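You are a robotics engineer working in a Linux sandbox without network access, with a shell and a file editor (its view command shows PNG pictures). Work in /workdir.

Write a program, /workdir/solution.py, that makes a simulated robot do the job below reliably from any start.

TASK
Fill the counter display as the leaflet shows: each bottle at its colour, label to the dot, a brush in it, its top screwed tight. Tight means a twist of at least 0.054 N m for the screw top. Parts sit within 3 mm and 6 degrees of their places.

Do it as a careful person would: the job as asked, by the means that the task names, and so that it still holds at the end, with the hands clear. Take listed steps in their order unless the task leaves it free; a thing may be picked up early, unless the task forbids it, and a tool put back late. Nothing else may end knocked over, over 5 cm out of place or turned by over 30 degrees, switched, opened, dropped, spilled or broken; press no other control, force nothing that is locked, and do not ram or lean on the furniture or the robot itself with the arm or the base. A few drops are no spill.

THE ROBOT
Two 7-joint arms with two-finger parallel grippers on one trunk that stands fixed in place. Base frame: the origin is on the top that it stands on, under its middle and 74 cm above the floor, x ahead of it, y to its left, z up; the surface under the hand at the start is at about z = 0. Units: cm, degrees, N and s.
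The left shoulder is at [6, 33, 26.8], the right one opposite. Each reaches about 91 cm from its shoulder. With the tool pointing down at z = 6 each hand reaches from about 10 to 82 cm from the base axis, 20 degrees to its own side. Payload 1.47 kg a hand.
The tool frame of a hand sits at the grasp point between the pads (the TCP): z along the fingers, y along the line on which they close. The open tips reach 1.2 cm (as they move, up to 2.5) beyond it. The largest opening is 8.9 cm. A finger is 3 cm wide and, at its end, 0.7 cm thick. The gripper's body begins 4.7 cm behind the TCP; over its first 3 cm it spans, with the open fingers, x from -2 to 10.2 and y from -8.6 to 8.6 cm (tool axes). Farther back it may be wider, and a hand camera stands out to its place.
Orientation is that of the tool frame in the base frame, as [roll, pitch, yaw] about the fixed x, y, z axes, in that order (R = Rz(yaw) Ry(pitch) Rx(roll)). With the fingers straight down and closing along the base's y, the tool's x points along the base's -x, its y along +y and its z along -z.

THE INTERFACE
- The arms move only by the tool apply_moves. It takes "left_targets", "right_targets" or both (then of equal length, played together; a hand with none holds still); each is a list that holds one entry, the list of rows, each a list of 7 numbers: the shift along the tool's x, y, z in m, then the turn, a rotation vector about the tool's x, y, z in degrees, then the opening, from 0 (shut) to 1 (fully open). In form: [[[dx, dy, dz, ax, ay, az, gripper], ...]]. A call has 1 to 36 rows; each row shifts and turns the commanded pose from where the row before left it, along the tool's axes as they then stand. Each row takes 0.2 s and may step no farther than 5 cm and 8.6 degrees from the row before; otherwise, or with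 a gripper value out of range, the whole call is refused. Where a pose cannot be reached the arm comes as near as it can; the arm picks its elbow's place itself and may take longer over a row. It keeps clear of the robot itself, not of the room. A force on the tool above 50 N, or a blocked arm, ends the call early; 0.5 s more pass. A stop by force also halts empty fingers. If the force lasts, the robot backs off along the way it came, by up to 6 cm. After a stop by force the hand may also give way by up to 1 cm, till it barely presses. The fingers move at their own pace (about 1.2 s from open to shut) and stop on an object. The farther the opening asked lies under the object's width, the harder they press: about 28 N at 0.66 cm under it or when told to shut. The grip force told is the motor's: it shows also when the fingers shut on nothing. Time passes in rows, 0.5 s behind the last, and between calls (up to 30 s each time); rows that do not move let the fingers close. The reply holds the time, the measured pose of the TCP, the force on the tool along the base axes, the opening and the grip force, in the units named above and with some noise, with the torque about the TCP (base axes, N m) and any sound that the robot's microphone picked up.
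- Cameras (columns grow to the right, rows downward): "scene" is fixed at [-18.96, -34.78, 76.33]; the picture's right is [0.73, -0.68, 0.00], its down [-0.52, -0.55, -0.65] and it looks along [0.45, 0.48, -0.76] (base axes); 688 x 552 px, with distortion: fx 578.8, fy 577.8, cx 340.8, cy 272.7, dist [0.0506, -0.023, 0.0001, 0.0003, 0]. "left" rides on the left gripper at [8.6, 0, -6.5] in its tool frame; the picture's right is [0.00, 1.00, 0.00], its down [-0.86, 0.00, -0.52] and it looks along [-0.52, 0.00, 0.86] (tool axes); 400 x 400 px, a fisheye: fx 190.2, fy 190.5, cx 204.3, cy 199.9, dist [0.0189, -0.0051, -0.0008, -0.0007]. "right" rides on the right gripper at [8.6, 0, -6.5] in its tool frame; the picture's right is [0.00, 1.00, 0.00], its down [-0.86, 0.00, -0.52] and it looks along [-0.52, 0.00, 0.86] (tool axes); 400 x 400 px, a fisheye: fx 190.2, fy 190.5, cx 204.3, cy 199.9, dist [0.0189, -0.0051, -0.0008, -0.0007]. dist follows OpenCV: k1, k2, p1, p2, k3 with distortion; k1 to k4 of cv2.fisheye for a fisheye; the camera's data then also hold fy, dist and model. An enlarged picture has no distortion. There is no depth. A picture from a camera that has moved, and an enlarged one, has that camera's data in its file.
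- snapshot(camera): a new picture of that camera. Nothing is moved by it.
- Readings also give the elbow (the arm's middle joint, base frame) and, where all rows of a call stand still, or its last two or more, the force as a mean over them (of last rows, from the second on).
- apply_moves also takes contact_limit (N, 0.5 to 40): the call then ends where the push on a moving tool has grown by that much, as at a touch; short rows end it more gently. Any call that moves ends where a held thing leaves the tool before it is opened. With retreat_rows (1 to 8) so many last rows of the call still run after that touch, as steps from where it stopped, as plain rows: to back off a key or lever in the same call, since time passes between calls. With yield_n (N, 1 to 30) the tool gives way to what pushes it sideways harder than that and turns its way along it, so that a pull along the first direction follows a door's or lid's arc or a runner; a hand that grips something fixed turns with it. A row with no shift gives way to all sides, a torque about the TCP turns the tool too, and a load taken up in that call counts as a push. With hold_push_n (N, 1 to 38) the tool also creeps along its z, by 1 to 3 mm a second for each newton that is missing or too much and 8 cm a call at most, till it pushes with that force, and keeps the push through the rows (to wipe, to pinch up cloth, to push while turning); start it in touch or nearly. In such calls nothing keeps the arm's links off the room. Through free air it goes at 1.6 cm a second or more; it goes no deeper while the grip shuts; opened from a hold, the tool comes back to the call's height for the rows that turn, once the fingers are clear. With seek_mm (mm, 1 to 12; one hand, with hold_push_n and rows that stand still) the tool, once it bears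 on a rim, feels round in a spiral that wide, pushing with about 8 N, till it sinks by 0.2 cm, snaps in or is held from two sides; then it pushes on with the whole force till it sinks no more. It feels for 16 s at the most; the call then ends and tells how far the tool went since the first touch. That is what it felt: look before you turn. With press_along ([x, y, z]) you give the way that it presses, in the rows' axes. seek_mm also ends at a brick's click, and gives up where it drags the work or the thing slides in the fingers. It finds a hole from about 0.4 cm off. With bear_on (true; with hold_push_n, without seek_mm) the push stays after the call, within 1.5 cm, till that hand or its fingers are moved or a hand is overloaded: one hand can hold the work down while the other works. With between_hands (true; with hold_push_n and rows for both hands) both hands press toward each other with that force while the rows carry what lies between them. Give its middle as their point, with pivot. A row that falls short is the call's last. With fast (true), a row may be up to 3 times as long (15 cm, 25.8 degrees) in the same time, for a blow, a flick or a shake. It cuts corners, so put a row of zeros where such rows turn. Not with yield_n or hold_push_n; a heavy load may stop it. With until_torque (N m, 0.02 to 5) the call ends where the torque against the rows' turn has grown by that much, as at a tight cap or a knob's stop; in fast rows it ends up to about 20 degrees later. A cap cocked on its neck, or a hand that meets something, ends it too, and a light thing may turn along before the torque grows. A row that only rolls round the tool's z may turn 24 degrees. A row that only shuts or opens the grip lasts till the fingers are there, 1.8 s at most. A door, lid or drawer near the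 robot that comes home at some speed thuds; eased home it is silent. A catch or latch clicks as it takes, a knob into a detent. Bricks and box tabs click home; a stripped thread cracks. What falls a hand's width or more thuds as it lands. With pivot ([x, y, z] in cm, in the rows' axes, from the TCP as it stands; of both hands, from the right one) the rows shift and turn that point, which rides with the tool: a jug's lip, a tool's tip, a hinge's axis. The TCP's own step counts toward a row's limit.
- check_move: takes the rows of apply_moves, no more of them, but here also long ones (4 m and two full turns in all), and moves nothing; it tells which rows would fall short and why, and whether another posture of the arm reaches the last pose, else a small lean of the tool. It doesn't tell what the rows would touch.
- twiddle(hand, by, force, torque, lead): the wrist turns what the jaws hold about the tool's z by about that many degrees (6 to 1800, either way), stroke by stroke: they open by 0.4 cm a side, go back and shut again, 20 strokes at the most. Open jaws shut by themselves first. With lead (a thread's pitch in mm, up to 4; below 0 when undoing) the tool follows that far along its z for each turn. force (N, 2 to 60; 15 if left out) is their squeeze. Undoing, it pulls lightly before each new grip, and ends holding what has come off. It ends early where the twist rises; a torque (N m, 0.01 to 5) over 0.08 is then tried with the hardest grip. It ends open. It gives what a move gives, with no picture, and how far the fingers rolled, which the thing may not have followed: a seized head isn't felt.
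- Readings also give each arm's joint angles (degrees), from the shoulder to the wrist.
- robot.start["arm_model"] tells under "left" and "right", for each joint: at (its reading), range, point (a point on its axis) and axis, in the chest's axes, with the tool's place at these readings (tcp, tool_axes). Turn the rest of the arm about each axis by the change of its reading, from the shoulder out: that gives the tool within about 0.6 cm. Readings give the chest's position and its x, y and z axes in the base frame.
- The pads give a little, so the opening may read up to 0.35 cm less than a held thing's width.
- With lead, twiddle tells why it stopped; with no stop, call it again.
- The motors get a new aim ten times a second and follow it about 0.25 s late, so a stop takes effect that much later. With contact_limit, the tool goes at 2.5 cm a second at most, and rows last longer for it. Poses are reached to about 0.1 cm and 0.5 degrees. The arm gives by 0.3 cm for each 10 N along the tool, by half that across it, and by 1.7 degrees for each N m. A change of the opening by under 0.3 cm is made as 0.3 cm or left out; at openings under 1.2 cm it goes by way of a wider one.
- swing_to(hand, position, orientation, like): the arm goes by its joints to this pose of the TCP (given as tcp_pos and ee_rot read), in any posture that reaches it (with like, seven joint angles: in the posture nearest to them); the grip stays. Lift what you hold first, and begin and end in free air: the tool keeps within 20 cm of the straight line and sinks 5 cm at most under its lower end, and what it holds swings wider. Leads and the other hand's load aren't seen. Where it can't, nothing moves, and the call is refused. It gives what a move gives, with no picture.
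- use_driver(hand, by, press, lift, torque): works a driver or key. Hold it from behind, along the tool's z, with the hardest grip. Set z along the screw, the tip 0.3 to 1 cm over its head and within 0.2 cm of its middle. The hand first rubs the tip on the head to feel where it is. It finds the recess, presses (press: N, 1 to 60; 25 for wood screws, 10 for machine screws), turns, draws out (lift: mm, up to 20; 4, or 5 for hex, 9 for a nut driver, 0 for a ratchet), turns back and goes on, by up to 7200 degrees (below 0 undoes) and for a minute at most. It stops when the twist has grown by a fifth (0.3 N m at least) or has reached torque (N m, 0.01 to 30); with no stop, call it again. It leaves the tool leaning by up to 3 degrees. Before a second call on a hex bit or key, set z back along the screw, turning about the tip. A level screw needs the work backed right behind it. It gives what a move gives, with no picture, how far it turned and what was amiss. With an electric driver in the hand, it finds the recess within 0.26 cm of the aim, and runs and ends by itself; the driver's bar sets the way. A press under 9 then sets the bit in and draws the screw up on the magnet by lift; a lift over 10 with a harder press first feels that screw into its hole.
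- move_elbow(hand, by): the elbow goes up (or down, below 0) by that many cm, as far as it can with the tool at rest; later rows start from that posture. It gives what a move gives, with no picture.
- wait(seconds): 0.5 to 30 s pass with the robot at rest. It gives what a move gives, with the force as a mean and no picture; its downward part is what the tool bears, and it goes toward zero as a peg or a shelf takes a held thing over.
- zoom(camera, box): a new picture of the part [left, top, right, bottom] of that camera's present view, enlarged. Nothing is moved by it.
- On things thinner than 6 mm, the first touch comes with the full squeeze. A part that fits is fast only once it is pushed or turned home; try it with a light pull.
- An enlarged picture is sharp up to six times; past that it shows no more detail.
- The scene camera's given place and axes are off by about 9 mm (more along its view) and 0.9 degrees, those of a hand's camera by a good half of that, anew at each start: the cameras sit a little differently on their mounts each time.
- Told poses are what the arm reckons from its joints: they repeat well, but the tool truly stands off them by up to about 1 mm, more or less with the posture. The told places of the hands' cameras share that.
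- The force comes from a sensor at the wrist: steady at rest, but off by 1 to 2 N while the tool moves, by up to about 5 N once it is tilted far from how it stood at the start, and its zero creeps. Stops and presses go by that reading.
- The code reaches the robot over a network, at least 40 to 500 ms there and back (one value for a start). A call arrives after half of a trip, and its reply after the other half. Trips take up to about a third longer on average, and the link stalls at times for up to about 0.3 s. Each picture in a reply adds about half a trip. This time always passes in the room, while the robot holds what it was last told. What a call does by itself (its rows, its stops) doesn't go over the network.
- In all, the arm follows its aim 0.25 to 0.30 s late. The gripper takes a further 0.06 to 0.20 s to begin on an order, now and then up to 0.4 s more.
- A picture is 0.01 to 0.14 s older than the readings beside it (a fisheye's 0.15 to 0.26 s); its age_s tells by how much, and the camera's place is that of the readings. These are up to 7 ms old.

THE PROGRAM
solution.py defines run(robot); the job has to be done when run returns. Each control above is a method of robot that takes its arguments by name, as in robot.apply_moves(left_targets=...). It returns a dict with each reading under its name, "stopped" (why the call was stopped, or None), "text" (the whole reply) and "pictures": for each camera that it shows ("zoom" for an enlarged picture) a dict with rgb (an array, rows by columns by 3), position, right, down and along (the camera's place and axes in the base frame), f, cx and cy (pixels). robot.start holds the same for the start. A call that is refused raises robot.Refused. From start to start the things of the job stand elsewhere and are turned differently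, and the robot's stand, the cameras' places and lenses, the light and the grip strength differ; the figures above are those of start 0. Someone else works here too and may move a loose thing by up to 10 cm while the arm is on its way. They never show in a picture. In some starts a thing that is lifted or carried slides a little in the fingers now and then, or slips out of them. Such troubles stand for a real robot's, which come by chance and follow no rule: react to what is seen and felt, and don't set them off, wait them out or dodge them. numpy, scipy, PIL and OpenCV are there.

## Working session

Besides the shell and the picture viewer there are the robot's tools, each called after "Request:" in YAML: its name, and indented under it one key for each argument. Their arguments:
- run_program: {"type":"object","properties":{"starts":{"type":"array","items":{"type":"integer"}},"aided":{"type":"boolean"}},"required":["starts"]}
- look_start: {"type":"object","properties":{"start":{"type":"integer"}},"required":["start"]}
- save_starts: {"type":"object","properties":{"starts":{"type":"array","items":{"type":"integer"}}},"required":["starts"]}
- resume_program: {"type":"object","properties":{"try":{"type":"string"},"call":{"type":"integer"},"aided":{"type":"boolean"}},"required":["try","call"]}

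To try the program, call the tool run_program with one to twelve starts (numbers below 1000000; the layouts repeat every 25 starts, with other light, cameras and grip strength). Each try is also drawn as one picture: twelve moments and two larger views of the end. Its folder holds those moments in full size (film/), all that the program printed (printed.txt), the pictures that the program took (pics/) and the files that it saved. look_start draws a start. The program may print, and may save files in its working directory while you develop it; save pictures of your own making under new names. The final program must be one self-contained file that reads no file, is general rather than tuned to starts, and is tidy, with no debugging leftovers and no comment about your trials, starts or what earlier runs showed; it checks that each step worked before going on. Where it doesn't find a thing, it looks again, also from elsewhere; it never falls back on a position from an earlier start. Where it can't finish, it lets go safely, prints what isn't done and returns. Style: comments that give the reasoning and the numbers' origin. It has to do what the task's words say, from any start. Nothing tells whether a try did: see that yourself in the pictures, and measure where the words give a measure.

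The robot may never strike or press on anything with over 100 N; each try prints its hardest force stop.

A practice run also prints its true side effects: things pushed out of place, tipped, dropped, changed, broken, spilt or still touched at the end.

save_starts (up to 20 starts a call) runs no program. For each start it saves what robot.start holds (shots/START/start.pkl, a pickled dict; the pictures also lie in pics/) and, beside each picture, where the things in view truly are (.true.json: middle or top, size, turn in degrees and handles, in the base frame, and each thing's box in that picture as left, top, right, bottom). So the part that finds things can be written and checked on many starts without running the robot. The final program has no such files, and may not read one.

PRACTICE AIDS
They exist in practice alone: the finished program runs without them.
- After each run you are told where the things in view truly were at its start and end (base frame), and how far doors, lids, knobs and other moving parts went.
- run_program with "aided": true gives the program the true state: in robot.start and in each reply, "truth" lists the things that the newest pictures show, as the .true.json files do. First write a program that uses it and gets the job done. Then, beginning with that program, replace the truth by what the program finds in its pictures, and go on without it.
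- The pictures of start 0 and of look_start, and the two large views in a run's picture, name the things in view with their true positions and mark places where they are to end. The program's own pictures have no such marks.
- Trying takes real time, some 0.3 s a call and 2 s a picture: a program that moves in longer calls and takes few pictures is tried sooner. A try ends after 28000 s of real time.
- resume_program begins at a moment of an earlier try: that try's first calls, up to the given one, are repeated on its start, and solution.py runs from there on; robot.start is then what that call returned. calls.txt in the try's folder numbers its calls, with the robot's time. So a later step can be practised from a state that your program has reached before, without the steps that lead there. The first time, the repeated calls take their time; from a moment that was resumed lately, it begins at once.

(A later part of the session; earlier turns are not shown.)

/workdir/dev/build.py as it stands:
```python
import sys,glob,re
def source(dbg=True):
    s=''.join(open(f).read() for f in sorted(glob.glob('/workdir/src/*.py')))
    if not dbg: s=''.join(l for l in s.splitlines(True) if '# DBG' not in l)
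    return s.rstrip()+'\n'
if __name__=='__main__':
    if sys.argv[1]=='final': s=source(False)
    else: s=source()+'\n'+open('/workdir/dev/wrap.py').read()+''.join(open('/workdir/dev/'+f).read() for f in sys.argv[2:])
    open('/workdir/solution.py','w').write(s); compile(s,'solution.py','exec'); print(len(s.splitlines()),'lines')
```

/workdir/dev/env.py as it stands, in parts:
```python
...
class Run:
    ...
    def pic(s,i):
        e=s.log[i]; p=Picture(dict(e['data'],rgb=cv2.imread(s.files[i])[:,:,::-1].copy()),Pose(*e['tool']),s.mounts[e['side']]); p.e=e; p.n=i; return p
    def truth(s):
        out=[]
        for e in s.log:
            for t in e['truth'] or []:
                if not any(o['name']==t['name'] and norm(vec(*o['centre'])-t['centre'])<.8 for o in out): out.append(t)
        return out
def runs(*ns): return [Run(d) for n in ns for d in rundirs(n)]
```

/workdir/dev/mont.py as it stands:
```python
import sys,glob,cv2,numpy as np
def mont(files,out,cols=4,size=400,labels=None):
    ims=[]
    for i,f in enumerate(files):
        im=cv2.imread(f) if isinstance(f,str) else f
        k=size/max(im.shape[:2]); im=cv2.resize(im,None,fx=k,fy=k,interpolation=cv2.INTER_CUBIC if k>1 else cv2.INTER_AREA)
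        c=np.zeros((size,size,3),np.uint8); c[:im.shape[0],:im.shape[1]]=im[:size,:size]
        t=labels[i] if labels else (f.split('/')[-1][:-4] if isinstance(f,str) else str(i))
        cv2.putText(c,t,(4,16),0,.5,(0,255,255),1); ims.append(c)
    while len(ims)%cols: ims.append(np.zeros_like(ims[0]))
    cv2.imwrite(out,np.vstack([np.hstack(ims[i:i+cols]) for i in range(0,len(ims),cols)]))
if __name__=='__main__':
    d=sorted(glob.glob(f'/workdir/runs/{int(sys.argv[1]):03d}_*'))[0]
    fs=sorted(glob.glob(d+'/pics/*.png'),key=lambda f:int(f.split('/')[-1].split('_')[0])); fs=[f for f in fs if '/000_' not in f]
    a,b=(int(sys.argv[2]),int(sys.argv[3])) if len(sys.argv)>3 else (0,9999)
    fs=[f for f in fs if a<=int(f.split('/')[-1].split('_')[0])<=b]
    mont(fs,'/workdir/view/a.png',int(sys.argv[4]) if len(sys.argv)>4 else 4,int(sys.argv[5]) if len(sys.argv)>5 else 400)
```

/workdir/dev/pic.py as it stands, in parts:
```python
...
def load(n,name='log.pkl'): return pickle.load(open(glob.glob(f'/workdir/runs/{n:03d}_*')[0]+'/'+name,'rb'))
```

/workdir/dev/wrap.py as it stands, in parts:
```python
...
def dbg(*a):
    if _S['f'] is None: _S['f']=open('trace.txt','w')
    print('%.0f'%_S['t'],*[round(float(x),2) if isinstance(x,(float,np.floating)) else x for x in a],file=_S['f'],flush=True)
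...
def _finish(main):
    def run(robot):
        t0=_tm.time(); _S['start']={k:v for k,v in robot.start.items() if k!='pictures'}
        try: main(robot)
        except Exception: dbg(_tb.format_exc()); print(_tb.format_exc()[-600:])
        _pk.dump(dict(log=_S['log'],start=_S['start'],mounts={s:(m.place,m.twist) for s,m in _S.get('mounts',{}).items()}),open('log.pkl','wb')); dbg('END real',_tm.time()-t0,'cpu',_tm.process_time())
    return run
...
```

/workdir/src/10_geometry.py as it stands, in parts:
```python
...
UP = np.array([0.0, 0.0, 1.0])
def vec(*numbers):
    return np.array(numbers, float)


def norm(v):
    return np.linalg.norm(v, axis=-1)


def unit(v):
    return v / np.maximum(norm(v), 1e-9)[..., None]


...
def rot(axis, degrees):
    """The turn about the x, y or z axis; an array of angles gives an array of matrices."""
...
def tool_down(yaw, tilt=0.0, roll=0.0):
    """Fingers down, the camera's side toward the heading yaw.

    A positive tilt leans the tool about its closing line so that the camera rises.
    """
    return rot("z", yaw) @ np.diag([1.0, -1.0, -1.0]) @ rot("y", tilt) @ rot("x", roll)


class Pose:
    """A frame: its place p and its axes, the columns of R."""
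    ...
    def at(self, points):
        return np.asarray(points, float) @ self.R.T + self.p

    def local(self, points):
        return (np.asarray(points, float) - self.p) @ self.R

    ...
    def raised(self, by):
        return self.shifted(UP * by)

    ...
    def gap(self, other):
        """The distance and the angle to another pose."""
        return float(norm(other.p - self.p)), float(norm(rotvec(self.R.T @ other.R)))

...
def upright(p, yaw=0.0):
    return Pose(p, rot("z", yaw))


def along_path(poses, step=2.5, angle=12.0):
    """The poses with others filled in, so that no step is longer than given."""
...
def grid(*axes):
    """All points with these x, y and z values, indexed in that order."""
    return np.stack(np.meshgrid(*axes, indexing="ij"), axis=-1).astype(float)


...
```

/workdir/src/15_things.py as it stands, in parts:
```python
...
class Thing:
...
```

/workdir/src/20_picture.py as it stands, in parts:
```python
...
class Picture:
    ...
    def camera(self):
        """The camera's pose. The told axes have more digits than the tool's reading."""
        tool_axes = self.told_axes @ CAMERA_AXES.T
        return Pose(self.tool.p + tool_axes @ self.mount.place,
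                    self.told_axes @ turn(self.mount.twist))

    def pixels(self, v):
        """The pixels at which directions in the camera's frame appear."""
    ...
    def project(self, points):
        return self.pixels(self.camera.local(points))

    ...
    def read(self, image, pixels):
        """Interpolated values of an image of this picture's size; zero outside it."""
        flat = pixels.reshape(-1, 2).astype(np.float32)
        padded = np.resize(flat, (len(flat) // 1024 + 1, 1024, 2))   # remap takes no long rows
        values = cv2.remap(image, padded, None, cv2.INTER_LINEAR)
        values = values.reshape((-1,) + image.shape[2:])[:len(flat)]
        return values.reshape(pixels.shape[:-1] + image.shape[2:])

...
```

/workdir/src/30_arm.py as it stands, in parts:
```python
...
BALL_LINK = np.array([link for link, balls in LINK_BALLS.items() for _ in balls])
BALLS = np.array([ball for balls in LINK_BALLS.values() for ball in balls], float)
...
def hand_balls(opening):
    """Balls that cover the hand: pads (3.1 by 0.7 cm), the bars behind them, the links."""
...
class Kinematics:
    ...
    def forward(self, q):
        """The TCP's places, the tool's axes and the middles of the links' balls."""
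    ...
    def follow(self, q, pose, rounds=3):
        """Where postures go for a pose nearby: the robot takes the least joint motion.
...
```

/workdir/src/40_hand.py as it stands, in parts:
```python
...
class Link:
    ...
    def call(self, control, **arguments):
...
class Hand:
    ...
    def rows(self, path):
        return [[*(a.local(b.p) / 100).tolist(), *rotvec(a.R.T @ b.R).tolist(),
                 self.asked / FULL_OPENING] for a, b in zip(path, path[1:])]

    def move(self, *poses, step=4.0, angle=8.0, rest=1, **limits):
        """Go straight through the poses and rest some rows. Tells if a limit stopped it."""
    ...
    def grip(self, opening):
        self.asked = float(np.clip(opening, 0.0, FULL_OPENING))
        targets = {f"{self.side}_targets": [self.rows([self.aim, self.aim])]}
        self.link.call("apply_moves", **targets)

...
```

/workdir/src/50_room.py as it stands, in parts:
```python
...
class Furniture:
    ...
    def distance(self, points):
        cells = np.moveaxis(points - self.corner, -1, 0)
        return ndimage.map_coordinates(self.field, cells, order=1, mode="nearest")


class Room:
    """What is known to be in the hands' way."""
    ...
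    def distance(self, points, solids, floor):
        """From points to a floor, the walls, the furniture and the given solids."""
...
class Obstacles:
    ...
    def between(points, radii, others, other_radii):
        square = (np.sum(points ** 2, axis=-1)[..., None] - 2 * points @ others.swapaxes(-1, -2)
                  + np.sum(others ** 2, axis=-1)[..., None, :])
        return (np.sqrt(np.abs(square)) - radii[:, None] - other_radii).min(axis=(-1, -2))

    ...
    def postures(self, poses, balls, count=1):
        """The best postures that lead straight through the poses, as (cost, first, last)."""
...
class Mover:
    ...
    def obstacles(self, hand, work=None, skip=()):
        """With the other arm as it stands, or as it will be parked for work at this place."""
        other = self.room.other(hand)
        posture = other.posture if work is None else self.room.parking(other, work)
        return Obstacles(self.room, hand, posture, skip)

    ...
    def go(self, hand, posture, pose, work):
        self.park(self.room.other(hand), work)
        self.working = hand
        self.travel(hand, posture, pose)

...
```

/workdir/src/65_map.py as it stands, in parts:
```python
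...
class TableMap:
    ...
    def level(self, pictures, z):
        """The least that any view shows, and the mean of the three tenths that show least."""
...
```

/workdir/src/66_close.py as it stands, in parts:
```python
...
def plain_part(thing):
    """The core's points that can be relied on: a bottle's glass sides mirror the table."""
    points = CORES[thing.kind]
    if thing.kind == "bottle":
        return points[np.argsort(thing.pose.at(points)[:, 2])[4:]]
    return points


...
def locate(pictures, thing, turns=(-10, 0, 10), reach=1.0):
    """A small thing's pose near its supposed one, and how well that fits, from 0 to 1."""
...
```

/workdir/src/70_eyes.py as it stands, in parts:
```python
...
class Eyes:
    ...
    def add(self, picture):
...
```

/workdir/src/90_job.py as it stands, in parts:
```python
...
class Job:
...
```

View /workdir/view/a.png

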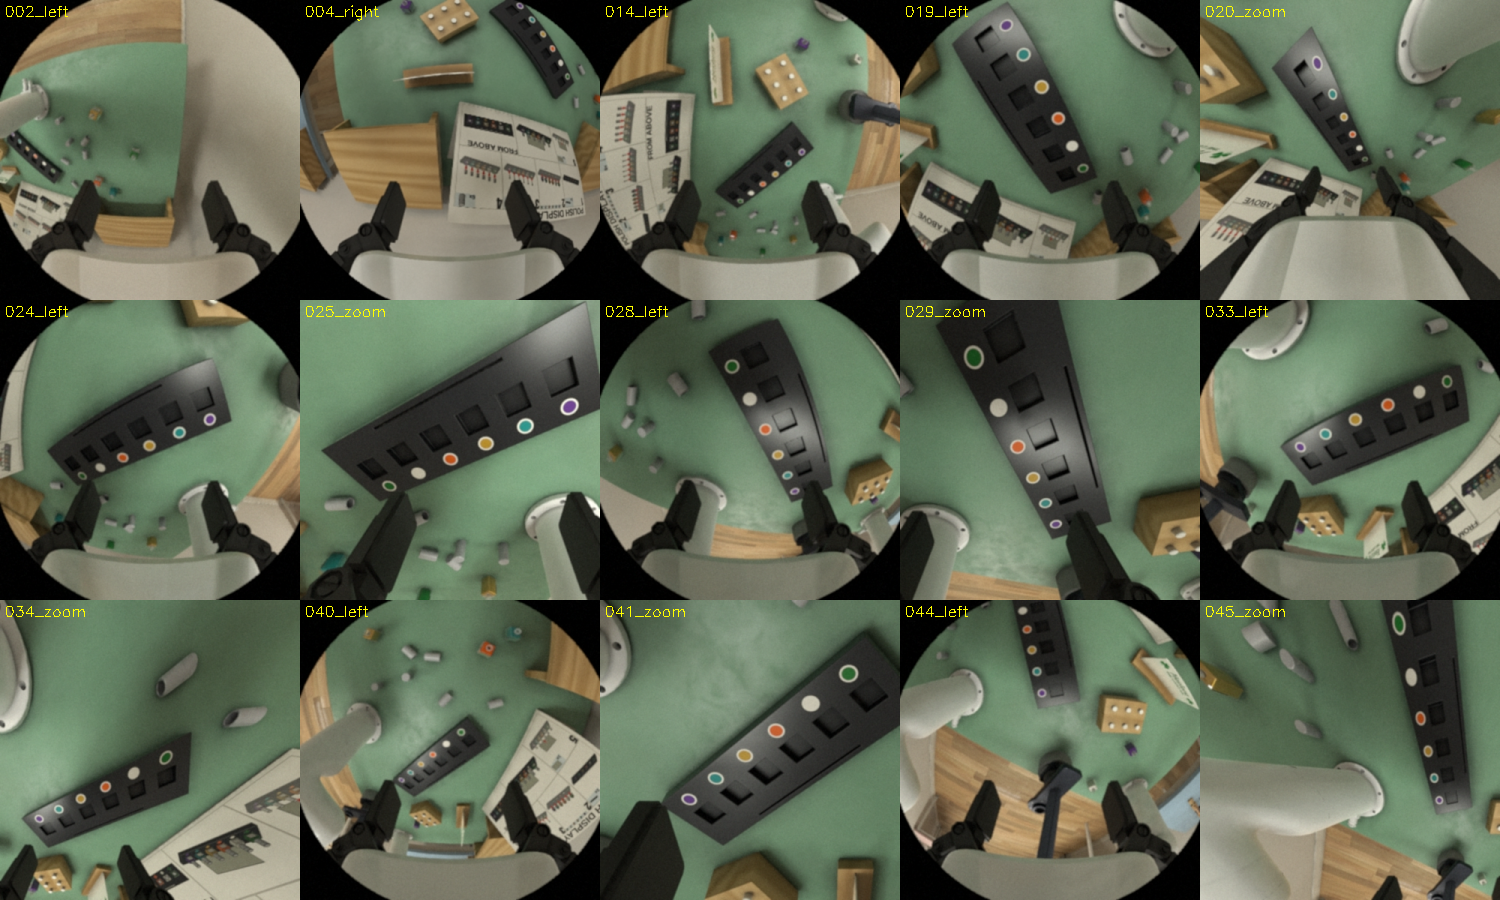

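```bash
cd /workdir; cat > dev/u1.py <<'E'
from env import *
ims=[];labs=[]
for r in runs(20):
    T=[t for t in r.truth() if 'bottle' in t['name'] and 'brush' not in t['name'] and t['centre'][2]<3]
    for i,e in enumerate(r.log):
        if (e['up']=='orient' or e['tag']=='take') and not e['load']:
            p=r.pic(i); t=min(T,key=lambda t:norm(vec(*t['centre'])[:2]-e['args'][0][:2]))
            th=Thing('bottle',upright(vec(*t['centre'])*(1,1,0),t['yaw']))
            s,pose=locate([p],th); im=p.rgb[:,:,::-1].copy()
            for P,c in((th.pose,(0,255,0)),(pose,(0,0,255))):
                cv2.polylines(im,[cv2.convexHull(np.int32(p.project(P.at(plain_part(th)))))],True,c,1)
            el=np.degrees(np.arcsin(unit(p.camera.p-th.middle)[2]))
            ims.append(im); labs.append('%d el%.0f s%.2f d%.2f'%(r.n,el,s,pose.gap(th.pose)[0]))
mont(ims,'/workdir/view/a.png',5,300,labs)
E
cd dev; python3 u1.py
```

```text
(no output)
```

View /workdir/view/a.png

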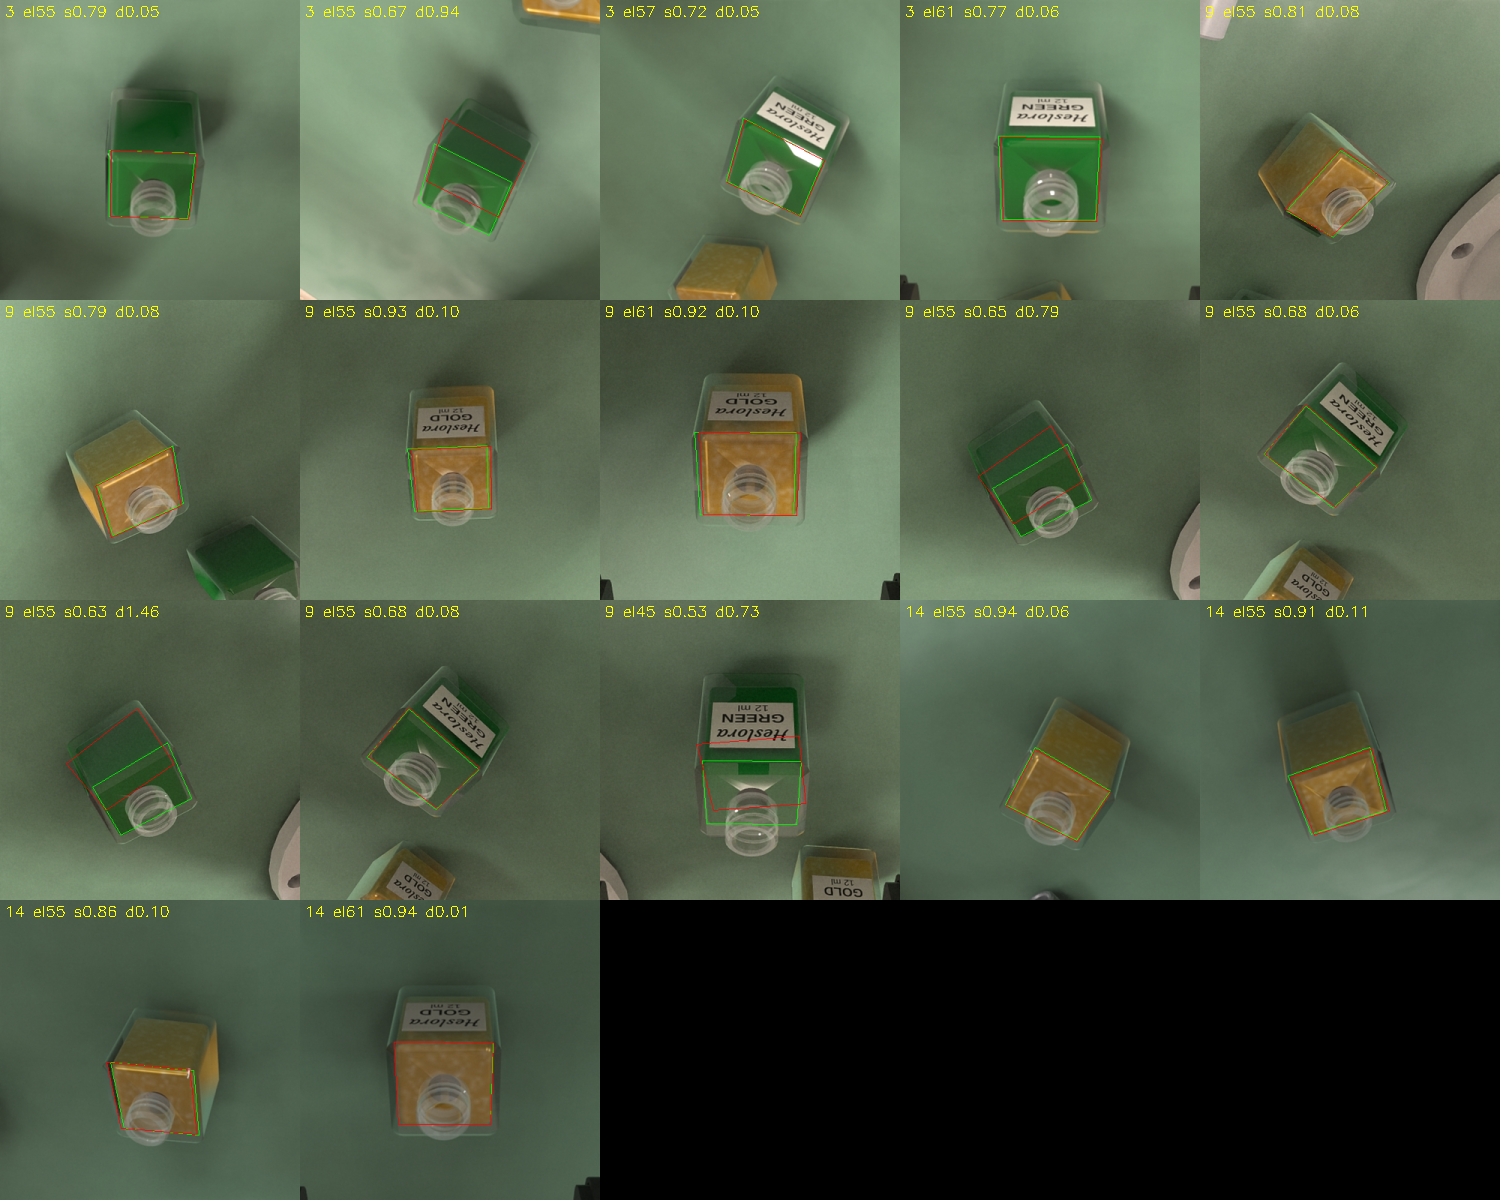

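```bash
cd /workdir/dev; cat > u2.py <<'E'
from env import *
import json
for n in (0,3,9):
    names={}
    for c in ('scene','left','right'):
        for t in json.load(open(f'/workdir/shots/{n}/pics/000_{c}.true.json')) if 1 else []:
            pass
    J=json.load(open(f'/workdir/shots/{n}/pics/000_scene.true.json'))
    print(type(J), len(J)); 
    if n==0: print(J if isinstance(J,dict) and len(str(J))<1500 else str(J)[:1500])
r=runs(20)[2]
class L: readings=dict(r.start,pictures={'left':None,'right':None})
H=[Hand(L,s) for s in('left','right')]; room=Room(H); arm=H[0].arm
q=vec(-3,-29,-29,162,161,-45,-72); p=arm.pose(q); print(p.p)
for dz in (0,-2,-4,-5,-6,-7):
    qq=arm.follow(q[None],p.raised(dz),8); tcp,R,links=arm.forward(qq); b=hand_balls(4.6); pts=tcp[:,None]+b[:,:3]@R.swapaxes(1,2)
    O=Obstacles
    out=[O.fixtures.distance(pts[0]).__sub__(b[:,3]).min()]
    for l in (3,4,5,6): out.append((O.fixtures.distance(links[0,BALL_LINK==l])-BALLS[BALL_LINK==l,3]).min())
    own=[[float(O.between(m,rr,links[:,BALL_LINK==k],BALLS[BALL_LINK==k,3])[0]) for k in range(1,last+1)] for m,rr,last in [(pts,b[:,3],4),(links[:,BALL_LINK==6],BALLS[BALL_LINK==6,3],3),(links[:,BALL_LINK==5],BALLS[BALL_LINK==5,3],2)]]
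    print(dz,qq[0].round(),np.array(out),*map(np.array,own))
E
python3 u2.py; grep -n "" /workdir/runs/020_start9/calls.txt | sed -n '/ 28[0-9]\./p;/ 29[0-2]\./p' | cut -c1-200 | head
```

```text
<class 'dict'> 2
{'time_s': 0.0, 'things': [{'name': 'counter display', 'centre': [27.2, 20.8, 1.1], 'size': [32.0, 10.0, 2.2], 'yaw': -135.0, 'tilt': 0, 'foot_top_z': [0.0, 2.2], 'box': [285, 191, 352, 329]}, {'name': 'square bottle', 'centre': [25.1, 67.2, 2.5], 'size': [2.8, 2.8, 4.9], 'yaw': -108.0, 'tilt': 0, 'foot_top_z': [0.0, 4.9]}, {'name': 'bottle brush insert', 'centre': [19.5, -2.2, 3.4], 'size': [1.2, 1.2, 5.2], 'yaw': -57.0, 'tilt': 0, 'foot_top_z': [0.8, 6.0], 'box': [380, 335, 388, 345]}, {'name': 'square bottle', 'centre': [0.6, -14.2, 2.5], 'size': [2.8, 2.8, 4.9], 'yaw': -24.0, 'tilt': 0, 'foot_top_z': [0.0, 4.9], 'box': [333, 477, 360, 512]}, {'name': 'bottle brush insert', 'centre': [21.4, -5.2, 3.4], 'size': [1.2, 1.2, 5.2], 'yaw': -57.0, 'tilt': 0, 'foot_top_z': [0.8, 6.0], 'box': [403, 339, 412, 350]}, {'name': 'square bottle', 'centre': [38.0, 52.0, 2.5], 'size': [2.8, 2.8, 4.9], 'yaw': -110.0, 'tilt': 0, 'foot_top_z': [0.0, 4.9], 'box': [254, 137, 271, 162]}, {'name': 'bottle brush insert', 'centre': [23.3, -8.1, 3.4], 'size': [1.2, 1.2, 5.2], 'yaw': -57.0, 'tilt': 0, 'foot_top_z': [0.8, 6.0], 'box': [426, 344, 435, 355]}, {'name': 'square bottle', 'centre': [11.8, 56.5, 2.5], 'size': [2.8, 2.8, 4.9], 'yaw': -119.0, 'tilt': 0, 'foot_top_z': [0.0, 4.9]}, {'name': 'bottle brush insert', 'centre': [22.9, -0.1, 3.4], 'size': [1.2, 1.2, 5.2], 'yaw': -57.0, 'tilt': 0, 'foot_top_z': [0.8, 6.0], 'box': [386, 315, 393, 325]}, {'name': 'square bottle', 'centre': [43.8, 57.1, 2
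<class 'dict'> 2
<class 'dict'> 2
[16.47 43.15 11.11]
0 [ -3. -29. -30. 162. 161. -45. -73.] [ 2.69 26.39 31.78 21.54 13.91] [ 1.61 11.82 21.91 19.31] [ 3.91 12.85 16.42] [11.79  9.81]
-2 [ -2. -25. -32. 163. 161. -40. -73.] [ 2.67 26.97 31.29 20.03 12.28] [ 1.73 12.09 22.93 20.28] [ 3.36 12.65 16.5 ] [11.11  9.5 ]
-4 [ -1. -20. -34. 164. 161. -35. -74.] [ 2.67 27.52 30.8  18.63 10.75] [ 2.34 12.57 24.01 21.26] [ 3.09 12.53 16.71] [10.54  9.26]
-5 [  0. -18. -35. 164. 161. -32. -75.] [ 2.67 27.74 30.55 17.99 10.03] [ 2.8  12.9  24.58 21.75] [ 3.07 12.54 16.86] [10.31  9.18]
-6 [  1. -15. -37. 165. 162. -29. -76.] [ 2.67 27.95 30.3  17.4   9.35] [ 2.87 13.28 25.14 22.23] [ 3.1  12.6  17.05] [10.1   9.13]
-7 [  3. -13. -40. 165. 163. -26. -77.] [ 2.67 28.14 30.04 16.89  8.71] [ 3.   13.73 25.72 22.71] [ 3.14 12.71 17.26] [9.93 9.1 ]
170:170 281.5 s swing_to
171:171 283.4 s swing_to
172:172 284.5 s apply_moves
173:173 285.7 s apply_moves
174:174 286.2 s zoom
175:175 287.8 s apply_moves
176:176 291.1 s apply_moves
177:177 292.9 s apply_moves
```

```bash
cd /workdir/dev; cat > e14.py <<'E'
def run(robot):
    job=Job(robot); room=job.room; rnd=np.random.default_rng(int(abs(robot.start['left_tcp_pos'][0])*100)); out=[]
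    room.sides=[-60,60]
    for hand in room.hands: hand.move(hand.aim.raised(max(33 - hand.aim.p[2], 0)), rest=0)
    for hand in room.hands:
        other=room.other(hand); n=0
        for it in range(400):
            if n>=22: break
            which=rnd.choice(3,p=[.6,.25,.15]); c=[hand.arm.shoulder,vec(0,0,0),other.arm.shoulder][which]*(1,1,0)
            a=rnd.uniform(-100,100); pose=Pose(c+level(a)*rnd.uniform(20,28)+UP*rnd.uniform(17,20),tool_down(rnd.uniform(0,360),rnd.choice([0,0,0,15,-15,30,-30,45,-45])))
            ob=job.mover.obstacles(hand,c+level(a)*12); w=rnd.choice([2.5,4.6])
            P=ob.postures([pose],hand_balls(w),60)
            if not P: continue
            q=P[0][1] if rnd.random()<.6 else P[rnd.integers(len(P))][1]
            try: hand.grip(w); job.mover.go(hand,q,pose,c+level(a)*12)
            except Trouble as t: dbg(t); continue
            n+=1
            for k in range(5):
                a2=a+rnd.uniform(-25,25); z=rnd.uniform(2.5,9); R=rot('z',rnd.uniform(-40,40))@pose.R
                path=along_path([hand.aim,Pose(c+level(a2)*22+UP*z,R)],4,15)
                path=path+along_path([path[-1],Pose(c+level(a2)*7+UP*z,R)],0.6,15)[1:]
                path=path[:37]
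                t=job.link.call('check_move',**{hand.side+'_targets':[hand.rows(path)]})['text']
                out.append(dict(side=hand.side,q=hand.posture,oq=other.posture,w=hand.opening,which=which,path=[(p.p,p.R) for p in path],text=t))
    _pk.dump(out,open('cm.pkl','wb'))
run=_finish(run)
E
cd ..; python3 dev/build.py dev e14.py
```

```text
2196 lines
```

Request:
run_program:
  starts: [0,3]

```text
start 0: the program ran to its end; ended at 510 s after 483 calls; force stops 0; side effects: none; picture: runs/021_start0/film.png
truly, at the start (base frame, cm): counter display middle [27.2, 20.8, 1.1], turned -135.0 degrees; square bottle middle [25.1, 67.2, 2.5], turned -108.0 degrees; bottle brush insert middle [19.5, -2.2, 3.4], turned -57.0 degrees; square bottle middle [0.6, -14.2, 2.5], turned -24.0 degrees; bottle brush insert middle [21.4, -5.2, 3.4], turned -57.0 degrees; square bottle middle [38.0, 52.0, 2.5], turned -110.0 degrees; bottle brush insert middle [23.3, -8.1, 3.4], turned -57.0 degrees; square bottle middle [11.8, 56.5, 2.5], turned -119.0 degrees; bottle brush insert middle [22.9, -0.1, 3.4], turned -57.0 degrees; square bottle middle [43.8, 57.1, 2.5], turned 94.0 degrees; bottle brush insert middle [24.8, -3.0, 3.4], turned -57.0 degrees; square bottle middle [17.6, -14.8, 2.5], turned -111.0 degrees; bottle brush insert middle [26.6, -6.0, 3.4], turned -57.0 degrees; header card middle [37.8, -7.2, 6.1], turned -87.0 degrees; screw top middle [13.1, 43.3, 1.7], turned -76.0 degrees; screw top middle [21.1, 50.8, 1.0], turned 136.0 degrees
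truly, at the end (base frame, cm): counter display middle [27.2, 20.8, 1.1], turned -135.0 degrees; square bottle middle [25.1, 67.2, 2.5], turned -108.0 degrees; bottle brush insert middle [19.5, -2.2, 3.4], turned -57.0 degrees; square bottle middle [0.6, -14.2, 2.5], turned -24.0 degrees; bottle brush insert middle [21.4, -5.2, 3.4], turned -57.0 degrees; square bottle middle [38.0, 52.0, 2.5], turned -110.0 degrees; bottle brush insert middle [23.3, -8.1, 3.4], turned -57.0 degrees; square bottle middle [11.8, 56.5, 2.5], turned -119.0 degrees; bottle brush insert middle [22.9, -0.1, 3.4], turned -57.0 degrees; square bottle middle [43.8, 57.1, 2.5], turned 94.0 degrees; bottle brush insert middle [24.8, -3.0, 3.4], turned -57.0 degrees; square bottle middle [17.6, -14.8, 2.5], turned -111.0 degrees; bottle brush insert middle [26.6, -6.0, 3.4], turned -57.0 degrees; header card middle [37.8, -7.2, 6.1], turned -87.0 degrees; screw top middle [13.1, 43.3, 1.7], turned -76.0 degrees; screw top middle [21.1, 50.8, 1.0], turned 136.0 degrees

start 3: the program ran to its end; ended at 770 s after 564 calls; force stops 1, the hardest at 50 N; side effects: none; picture: runs/021_start3/film.png
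truly, at the start (base frame, cm): counter display middle [23.5, -21.4, 1.1], turned 91.0 degrees; square bottle middle [6.8, 11.8, 2.5], turned -62.0 degrees; bottle brush insert middle [20.5, -41.5, 3.4], turned -90.0 degrees; square bottle middle [10.8, -45.5, 2.5], turned 82.0 degrees; bottle brush insert middle [20.5, -45.0, 3.4], turned -90.0 degrees; square bottle middle [38.3, -1.0, 2.5], turned 34.0 degrees; bottle brush insert middle [20.5, -48.5, 3.4], turned -90.0 degrees; square bottle middle [13.7, 15.0, 2.5], turned 54.0 degrees; bottle brush insert middle [24.5, -41.5, 3.4], turned -90.0 degrees; square bottle middle [27.5, 20.1, 2.5], turned 130.0 degrees; bottle brush insert middle [24.5, -45.0, 3.4], turned -90.0 degrees; square bottle middle [19.4, -62.5, 2.5], turned 165.0 degrees; bottle brush insert middle [24.5, -48.5, 3.4], turned -90.0 degrees; header card middle [36.0, -43.9, 6.1], turned -83.0 degrees; screw top middle [30.9, 4.0, 1.0], turned -94.0 degrees; screw top middle [10.5, -1.7, 1.7], turned -117.0 degrees
truly, at the end (base frame, cm): counter display middle [23.5, -21.4, 1.1], turned 91.0 degrees; square bottle middle [6.8, 11.8, 2.5], turned -62.0 degrees; bottle brush insert middle [20.5, -41.5, 3.4], turned -90.0 degrees; square bottle middle [10.8, -45.5, 2.5], turned 82.0 degrees; bottle brush insert middle [20.5, -45.0, 3.4], turned -90.0 degrees; square bottle middle [38.3, -1.0, 2.5], turned 34.0 degrees; bottle brush insert middle [20.5, -48.5, 3.4], turned -90.0 degrees; square bottle middle [13.7, 15.0, 2.5], turned 54.0 degrees; bottle brush insert middle [24.5, -41.5, 3.4], turned -90.0 degrees; square bottle middle [27.5, 20.1, 2.5], turned 130.0 degrees; bottle brush insert middle [24.5, -45.0, 3.4], turned -90.0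 degrees; square bottle middle [19.4, -62.5, 2.5], turned 165.0 degrees; bottle brush insert middle [24.5, -48.5, 3.4], turned -90.0 degrees; header card middle [36.0, -43.9, 6.1], turned -83.0 degrees; screw top middle [30.9, 4.0, 1.0], turned -94.0 degrees; screw top middle [10.5, -1.7, 1.7], turned -117.0 degrees
```

```bash
cd /workdir/dev; for s in 0 3; do grep -v "check_move" ../runs/021_start$s/trace.txt | cut -c1-260 | head -24; done; python3 - <<'E'
import pickle,re,collections
O=pickle.load(open('/workdir/runs/021_start0/cm.pkl','rb'))
for o in O[:6]: print(o['text'][:330].replace('\n',' | '))
E
```

```text
24 there is no free way for the left arm
112 there is no free way for the left arm
238 there is no free way for the left arm
281   TEXT apply_moves ["right hand out of reach, approached as far as the arm can: row 1 (row 1: the arm would meet the robot's body; short by 1.0 cm and 0.0 degrees)"]
281 the right hand fell short by 1.0 cm
316 REFUSED swing_to it found no way there; nothing moved [ 24.74 -63.95   2.9  152.95  96.76 -52.55 -30.74] [27.3, -46.5, -17.5, 151.2, 121.3, -57.5, -41.8] [35.2, -24.9, 0.2, 54.9, 1.4, 35.1, -0.9]
509 END real 211.89 cpu 18.61
41   TEXT swing_to ['the left upper arm leant on something, up to 42 N', 'stops so far: 1', 'stopped (left hand): the arm was blocked (upper arm on something outside); the commanded pose is now the measured one']
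41 the left arm's swing ended early: stopped (left hand): the arm was blocked (upper arm on something outside); the commanded pose is now the measured one
42   TEXT apply_moves ['the left upper arm leant on something, up to 12 N', 'stops so far: 1']
44   TEXT swing_to ['stops so far: 1']
46   TEXT swing_to ['stops so far: 1']
47   TEXT swing_to ['stops so far: 1']
49   TEXT swing_to ['stops so far: 1']
51   TEXT swing_to ['stops so far: 1']
52   TEXT swing_to ['stops so far: 1']
54   TEXT swing_to ['stops so far: 1']
54 REFUSED swing_to it found no way there; nothing moved [ 140.62   44.54  -80.5   101.67 -146.66  -65.63   54.87] [135.0, 39.7, -87.0, 77.8, -152.1, -88.7, 56.2] [75.3, -25.2, 0.4, 55.2, 1.7, 34.9, -0.5]
56   TEXT swing_to ['stops so far: 1']
58   TEXT apply_moves ['stops so far: 1']
61   TEXT apply_moves ['stops so far: 1']
63   TEXT swing_to ['stops so far: 1']
65   TEXT swing_to ['stops so far: 1']
67   TEXT swing_to ['stops so far: 1']
70   TEXT swing_to ['stops so far: 1']
73   TEXT swing_to ['stops so far: 1']
75   TEXT swing_to ['stops so far: 1']
77   TEXT swing_to ['stops so far: 1']
79   TEXT swing_to ['stops so far: 1']
81   TEXT apply_moves ['the left upper arm leant on something, up to 71 N', 'hardest press of base, trunk or arm so far: 67 N', 'stops so far: 2', 'stopped in row 2 (left hand): the arm was blocked (upper arm on something outside); the commanded pose is now th
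84   TEXT apply_moves ['hardest press of base, trunk or arm so far: 67 N', 'stops so far: 2']
left hand would fall short: row 22, 23, 24, 25, 26, 27, 28, 29, 30 (row 22: the arm would meet the robot's body; short by 0.6 cm and 0.0 degrees; no clear posture reaches the last pose from here; it does with the tool turned by [-16.0, 26.0, 0.0] degrees about the base axes)
left hand would fall short: row 24, 25, 26, 27, 28, 29, 30 (row 24: the arm would meet the robot's body; short by 0.6 cm and 0.0 degrees; no clear posture reaches the last pose from here)
left hand would fall short: row 30, 31 (row 30: the arm would meet the robot's body; short by 0.5 cm and 0.0 degrees; no clear posture reaches the last pose from here)
left hand would fall short: row 23, 24, 25, 26, 27, 28, 29, 30 (row 23: the arm would meet the robot's body; short by 0.6 cm and 0.0 degrees; no clear posture reaches the last pose from here; it does with the tool turned by [-7.0, 13.0, 0.0] degrees about the base axes)
left hand would fall short: row 28, 29 (row 28: the arm would meet the robot's body; short by 0.4 cm and 0.0 degrees; no clear posture reaches the last pose from here)
left hand would fall short: row 13, 14, 15, 16, 17, 18, 19, 20, 21, 22, 23, 24, 25, 26, 27, 28, 29 (row 13: joint 4 at its end (1 is at the shoulder); short by 0.3 cm and 0.0 degrees; no clear posture reaches the last pose from here)
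```

```bash
cd /workdir/dev; grep -v "check_move" ../runs/021_start3/trace.txt | grep -v "\['stops so far: .'\]" | grep -v "\['hardest press[^']*', 'stops so far: [0-9]*'\]" | cut -c1-300 | head -24; ls ../runs/021_start3 ../runs/021_start3/film; python3 - <<'E'
from env import *
O=pickle.load(open('/workdir/runs/021_start3/cm.pkl','rb'))
for o in O[:30:5]: print(o['side'],o['q'],o['oq'],o['path'][0][0])
E
```

```text
41   TEXT swing_to ['the left upper arm leant on something, up to 42 N', 'stops so far: 1', 'stopped (left hand): the arm was blocked (upper arm on something outside); the commanded pose is now the measured one']
41 the left arm's swing ended early: stopped (left hand): the arm was blocked (upper arm on something outside); the commanded pose is now the measured one
42   TEXT apply_moves ['the left upper arm leant on something, up to 12 N', 'stops so far: 1']
54 REFUSED swing_to it found no way there; nothing moved [ 140.62   44.54  -80.5   101.67 -146.66  -65.63   54.87] [135.0, 39.7, -87.0, 77.8, -152.1, -88.7, 56.2] [75.3, -25.2, 0.4, 55.2, 1.7, 34.9, -0.5]
81   TEXT apply_moves ['the left upper arm leant on something, up to 71 N', 'hardest press of base, trunk or arm so far: 67 N', 'stops so far: 2', 'stopped in row 2 (left hand): the arm was blocked (upper arm on something outside); the commanded pose is now the measured one']
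99   TEXT swing_to ['the left forearm leant on something, up to 59 N', 'hardest press of base, trunk or arm so far: 67 N', 'stops so far: 3', 'stopped (left hand): the arm was blocked (forearm on something outside); the commanded pose is now the measured one']
99 the left arm's swing ended early: stopped (left hand): the arm was blocked (forearm on something outside); the commanded pose is now the measured one
132 there is no free way for the left arm
155   TEXT apply_moves ['the left forearm leant on something, up to 149 N', 'hardest press of base, trunk or arm so far: 90 N', 'stops so far: 4', 'stopped in row 1 (left hand): the arm was blocked (forearm on something outside); the commanded pose is now the measured one']
164   TEXT swing_to ['the left forearm leant on something, up to 84 N', 'hardest press of base, trunk or arm so far: 90 N', 'stops so far: 5', 'stopped (left hand): the arm was blocked; the commanded pose is now the measured one']
164 the left arm's swing ended early: stopped (left hand): the arm was blocked; the commanded pose is now the measured one
166   TEXT apply_moves ['the left forearm leant on something, up to 5 N', 'hardest press of base, trunk or arm so far: 90 N', 'stops so far: 5']
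169   TEXT swing_to ['the left forearm leant on something, up to 8 N', 'hardest press of base, trunk or arm so far: 90 N', 'stops so far: 5']
177 there is no free way for the left arm
208 there is no free way for the left arm
239 REFUSED swing_to it found no way there; nothing moved [ 37.76  46.6   55.16  48.38  93.07   9.83 -39.73] [29.2, 35.2, 71.8, 65.4, 143.5, -57.8, -69.1] [80.1, -25.2, 0.4, 55.2, 2.2, 35.1, -1.0]
302   TEXT swing_to ['the left forearm leant on something, up to 38 N', 'hardest press of base, trunk or arm so far: 90 N', 'stops so far: 6', 'stopped (left hand): the arm was blocked (forearm on something outside); the commanded pose is now the measured one']
302 the left arm's swing ended early: stopped (left hand): the arm was blocked (forearm on something outside); the commanded pose is now the measured one
402   TEXT swing_to ['hardest press of base, trunk or arm so far: 90 N', 'stops so far: 7, the hardest at 50 N', 'stopped (left hand): the force on the tool passed its limit at 50 N (the readings are from after the stop); the commanded pose is now the measured one']
402 the left arm's swing ended early: stopped (left hand): the force on the tool passed its limit at 50 N (the readings are from after the stop); the commanded pose is now the measured one
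403   TEXT apply_moves ['hardest press of base, trunk or arm so far: 90 N', 'stops so far: 7, the hardest at 50 N']
406   TEXT swing_to ['hardest press of base, trunk or arm so far: 90 N', 'stops so far: 7, the hardest at 50 N']
409   TEXT swing_to ['hardest press of base, trunk or arm so far: 90 N', 'stops so far: 7, the hardest at 50 N']
410   TEXT swing_to ['hardest press of base, trunk or arm so far: 90 N', 'stops so far: 7, the hardest at 50 N']
../runs/021_start3:
calls.txt
cm.pkl
film
film.png
log.pkl
pics
printed.txt
solution.py
trace.txt

../runs/021_start3/film:
00_0s.png
01_41s.png
02_63s.png
03_99s.png
04_143s.png
05_181s.png
06_254s.png
07_318s.png
08_441s.png
09_607s.png
10_674s.png
11_770s.png
left [ 89.9  -9.9   4.2 134.4   1.1  55.4  96.4] [ 94.7 -24.8   0.5  54.4   2.2  35.6  -1. ] [ 2.94 -7.27 18.92]
left [ 13.2 -28.9  71.3 130.4  30.8  63.3 -28.9] [ 94.8 -24.8   0.5  54.5   2.2  35.6  -1. ] [ 4.86 -8.44 19.18]
left [ 137.4   39.2  -69.4   97.5 -155.9  -64.2   65.8] [ 75.3 -25.2   0.4  55.2   1.7  34.9  -0.5] [11.6  -9.04 18.43]
left [138.5 -60.6 -26.1 166.9 -46.9  91.8 -65.5] [ 75.3 -25.3   0.4  55.6   1.7  34.7  -0.5] [11.26 12.56 17.94]
left [ -44.4  -30.2   85.9  121.3 -146.2  -65.4  -17.3] [ 75.3 -25.3   0.4  55.6   1.7  34.7  -0.5] [21.15  3.97 19.18]
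left [ 64.1   2.3   2.8 123.4  -0.2  54.3 108.7] [ 75.3 -25.3   0.4  55.6   1.7  34.7  -0.5] [24.25 -9.6  17.48]
```

View /workdir/runs/021_start3/film.png

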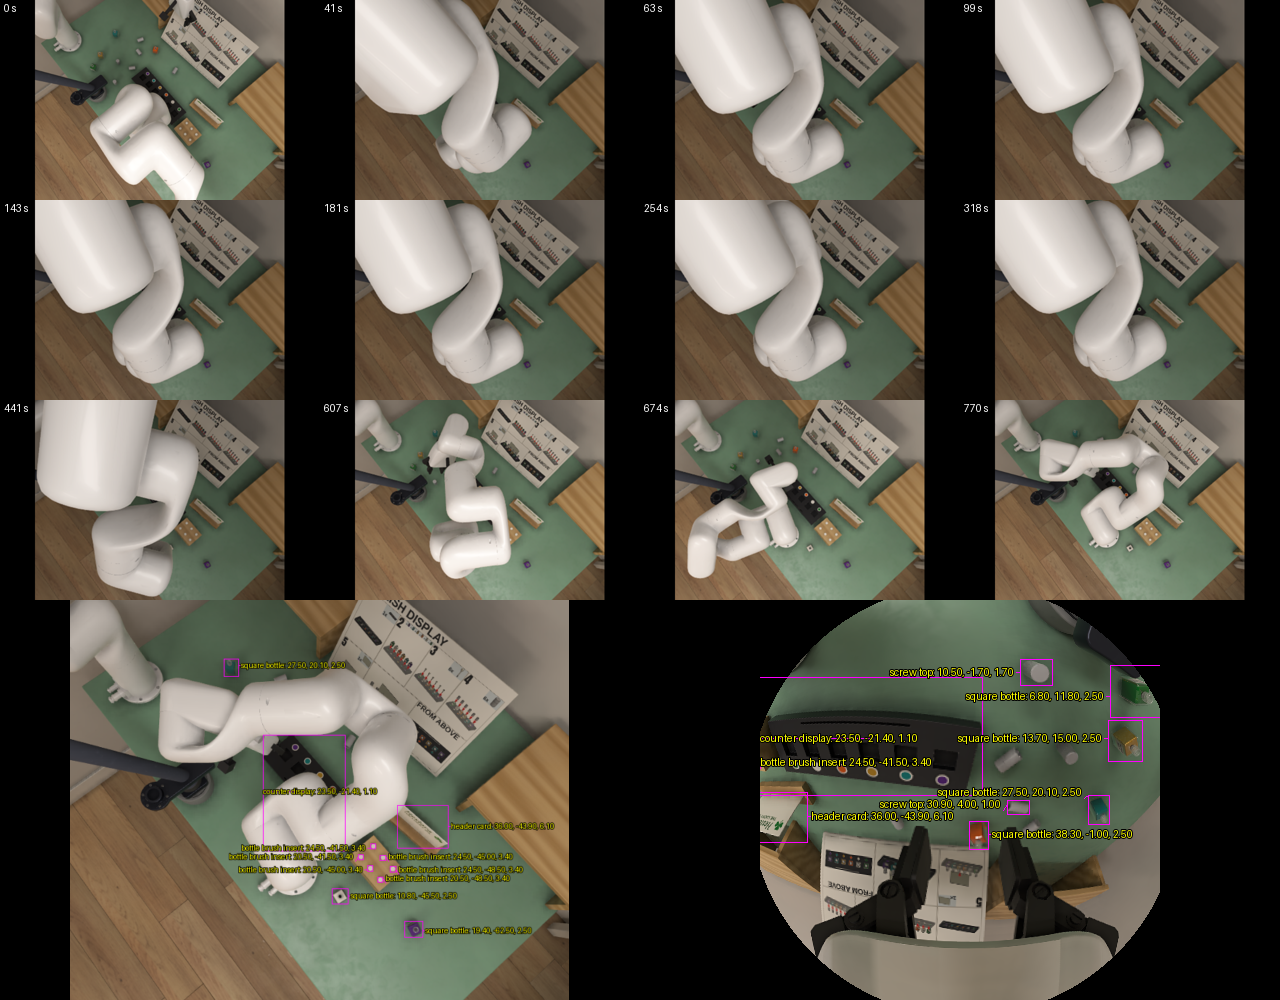

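```bash
cd /workdir/dev; python3 - <<'E'
from env import *
r=runs(20)[1]
room=Room([]); E=Eyes(room,None); ims=[]
for i,e in enumerate(r.log):
    if not e['args'] and e['t']<150:
        p=r.pic(i); E.add(p)
        if e['side']=='left' and (e['tag']!='learn_camera'):
            im=p.rgb[:,:,::-1].copy()
            for y,c in ((45,(0,255,0)),(52,(0,255,255)),(60,(0,0,255))):
                for z in (0,30):
                    P=np.c_[np.linspace(-20,50,40),np.full(40,y),np.full(40,z)]
                    if z==0: cv2.polylines(im,[np.int32(p.project(P))],False,c,1)
            ims.append(im)
print(room.sides); mont(ims,'/workdir/view/a.png',3,450)
E
```

```text
[np.float64(-81.0), 52.0]
```

View /workdir/view/a.png

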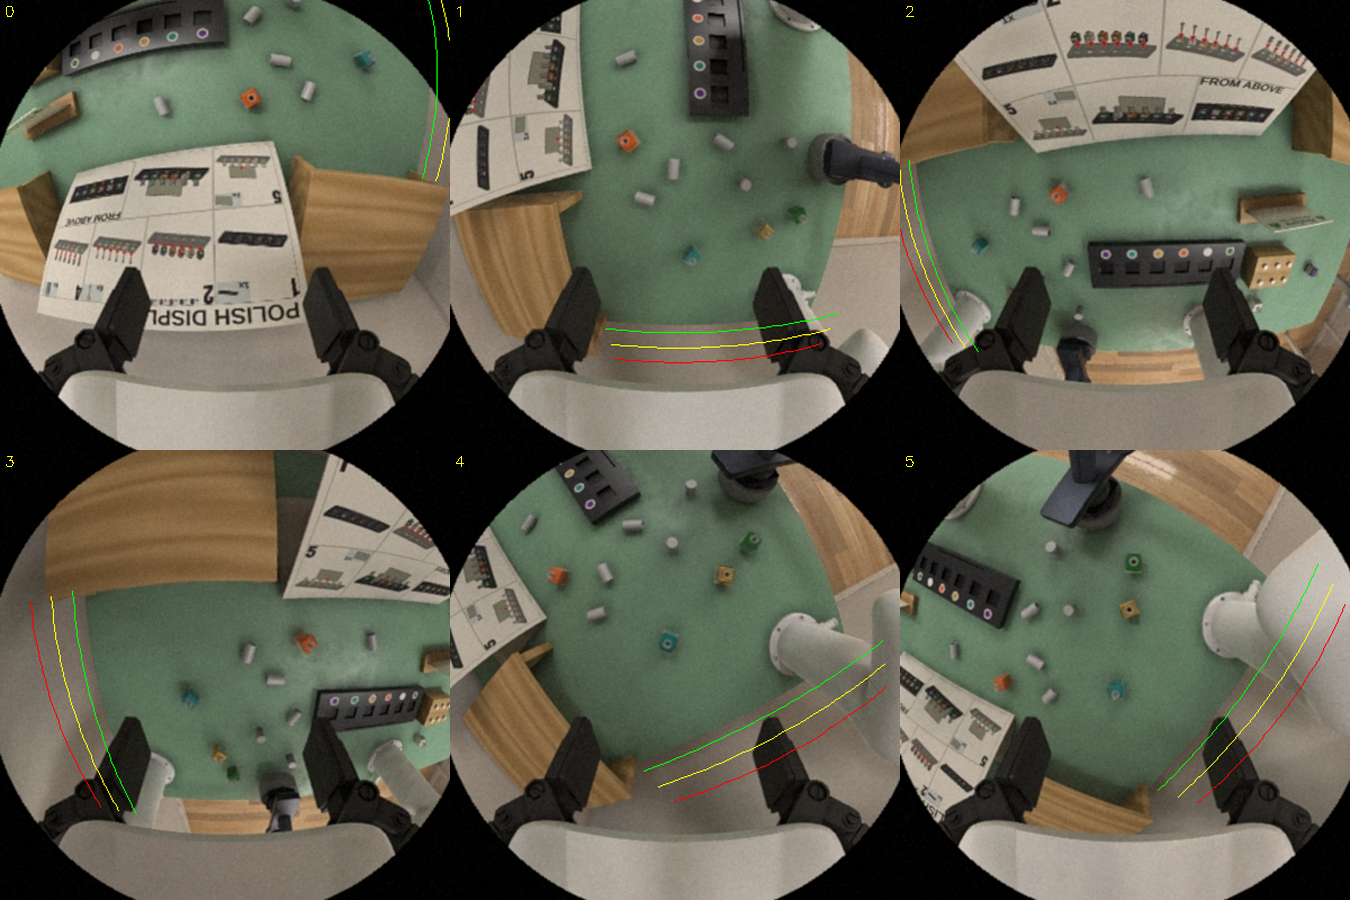

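```bash
cd /workdir/dev; python3 - <<'E'
from env import *
ims=[]
for r in runs(19,20):
    if r.n not in (3,0,9,13,21,24) : continue
    pics=[r.pic(i) for i,e in enumerate(r.log) if not e['args'] and e['t']<170]
    # floor-plane mosaic
    P=grid(np.arange(-150,10,1.0),np.arange(-130,130,1.0),[-74])[:,:,0]
    best=None
    for p in pics:
        v=p.camera.local(P); ok=(v[...,2]>.5*norm(v)); im=p.read(p.rgb,p.pixels(v))*ok[...,None]
        hsv=im.astype(float); wood=((hsv[...,0]-hsv[...,2]>45)&(hsv[...,0]>hsv[...,1]))[:,130:].sum()
        if best is None or wood>best[0]: best=(wood,im)
    im=cv2.resize(np.uint8(best[1][::-1,::-1,::-1]),None,fx=2,fy=2)
    for y in (52,60,90,100): cv2.line(im,(2*(129-y),0),(2*(129-y),60),(0,0,255),1); cv2.line(im,(2*(129-y),260),(2*(129-y),320),(0,0,255),1)
    cv2.putText(im,str(r.n),(400,30),0,.8,(0,255,255),2); ims.append(im)
    room=Room([]); E=Eyes(room,None); room.sides=[0,0]
    for p in pics: E.add(p)
    print(r.n,room.sides)
ims=ims[:6]
cv2.imwrite('/workdir/view/a.png',np.vstack([np.hstack(ims[:3]),np.hstack(ims[3:6])]))
E
```

```text
3 [np.float64(-81.0), np.float64(40.0)]
9 [np.float64(-119.0), np.float64(80.0)]
13 [np.float64(-61.0), np.float64(61.0)]
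21 [np.float64(-40.0), np.float64(80.0)]
24 [np.float64(-81.0), np.float64(41.0)]
0 [np.float64(-40.0), np.float64(80.0)]
3 [np.float64(-81.0), np.float64(40.0)]
9 [np.float64(-119.0), np.float64(80.0)]
```

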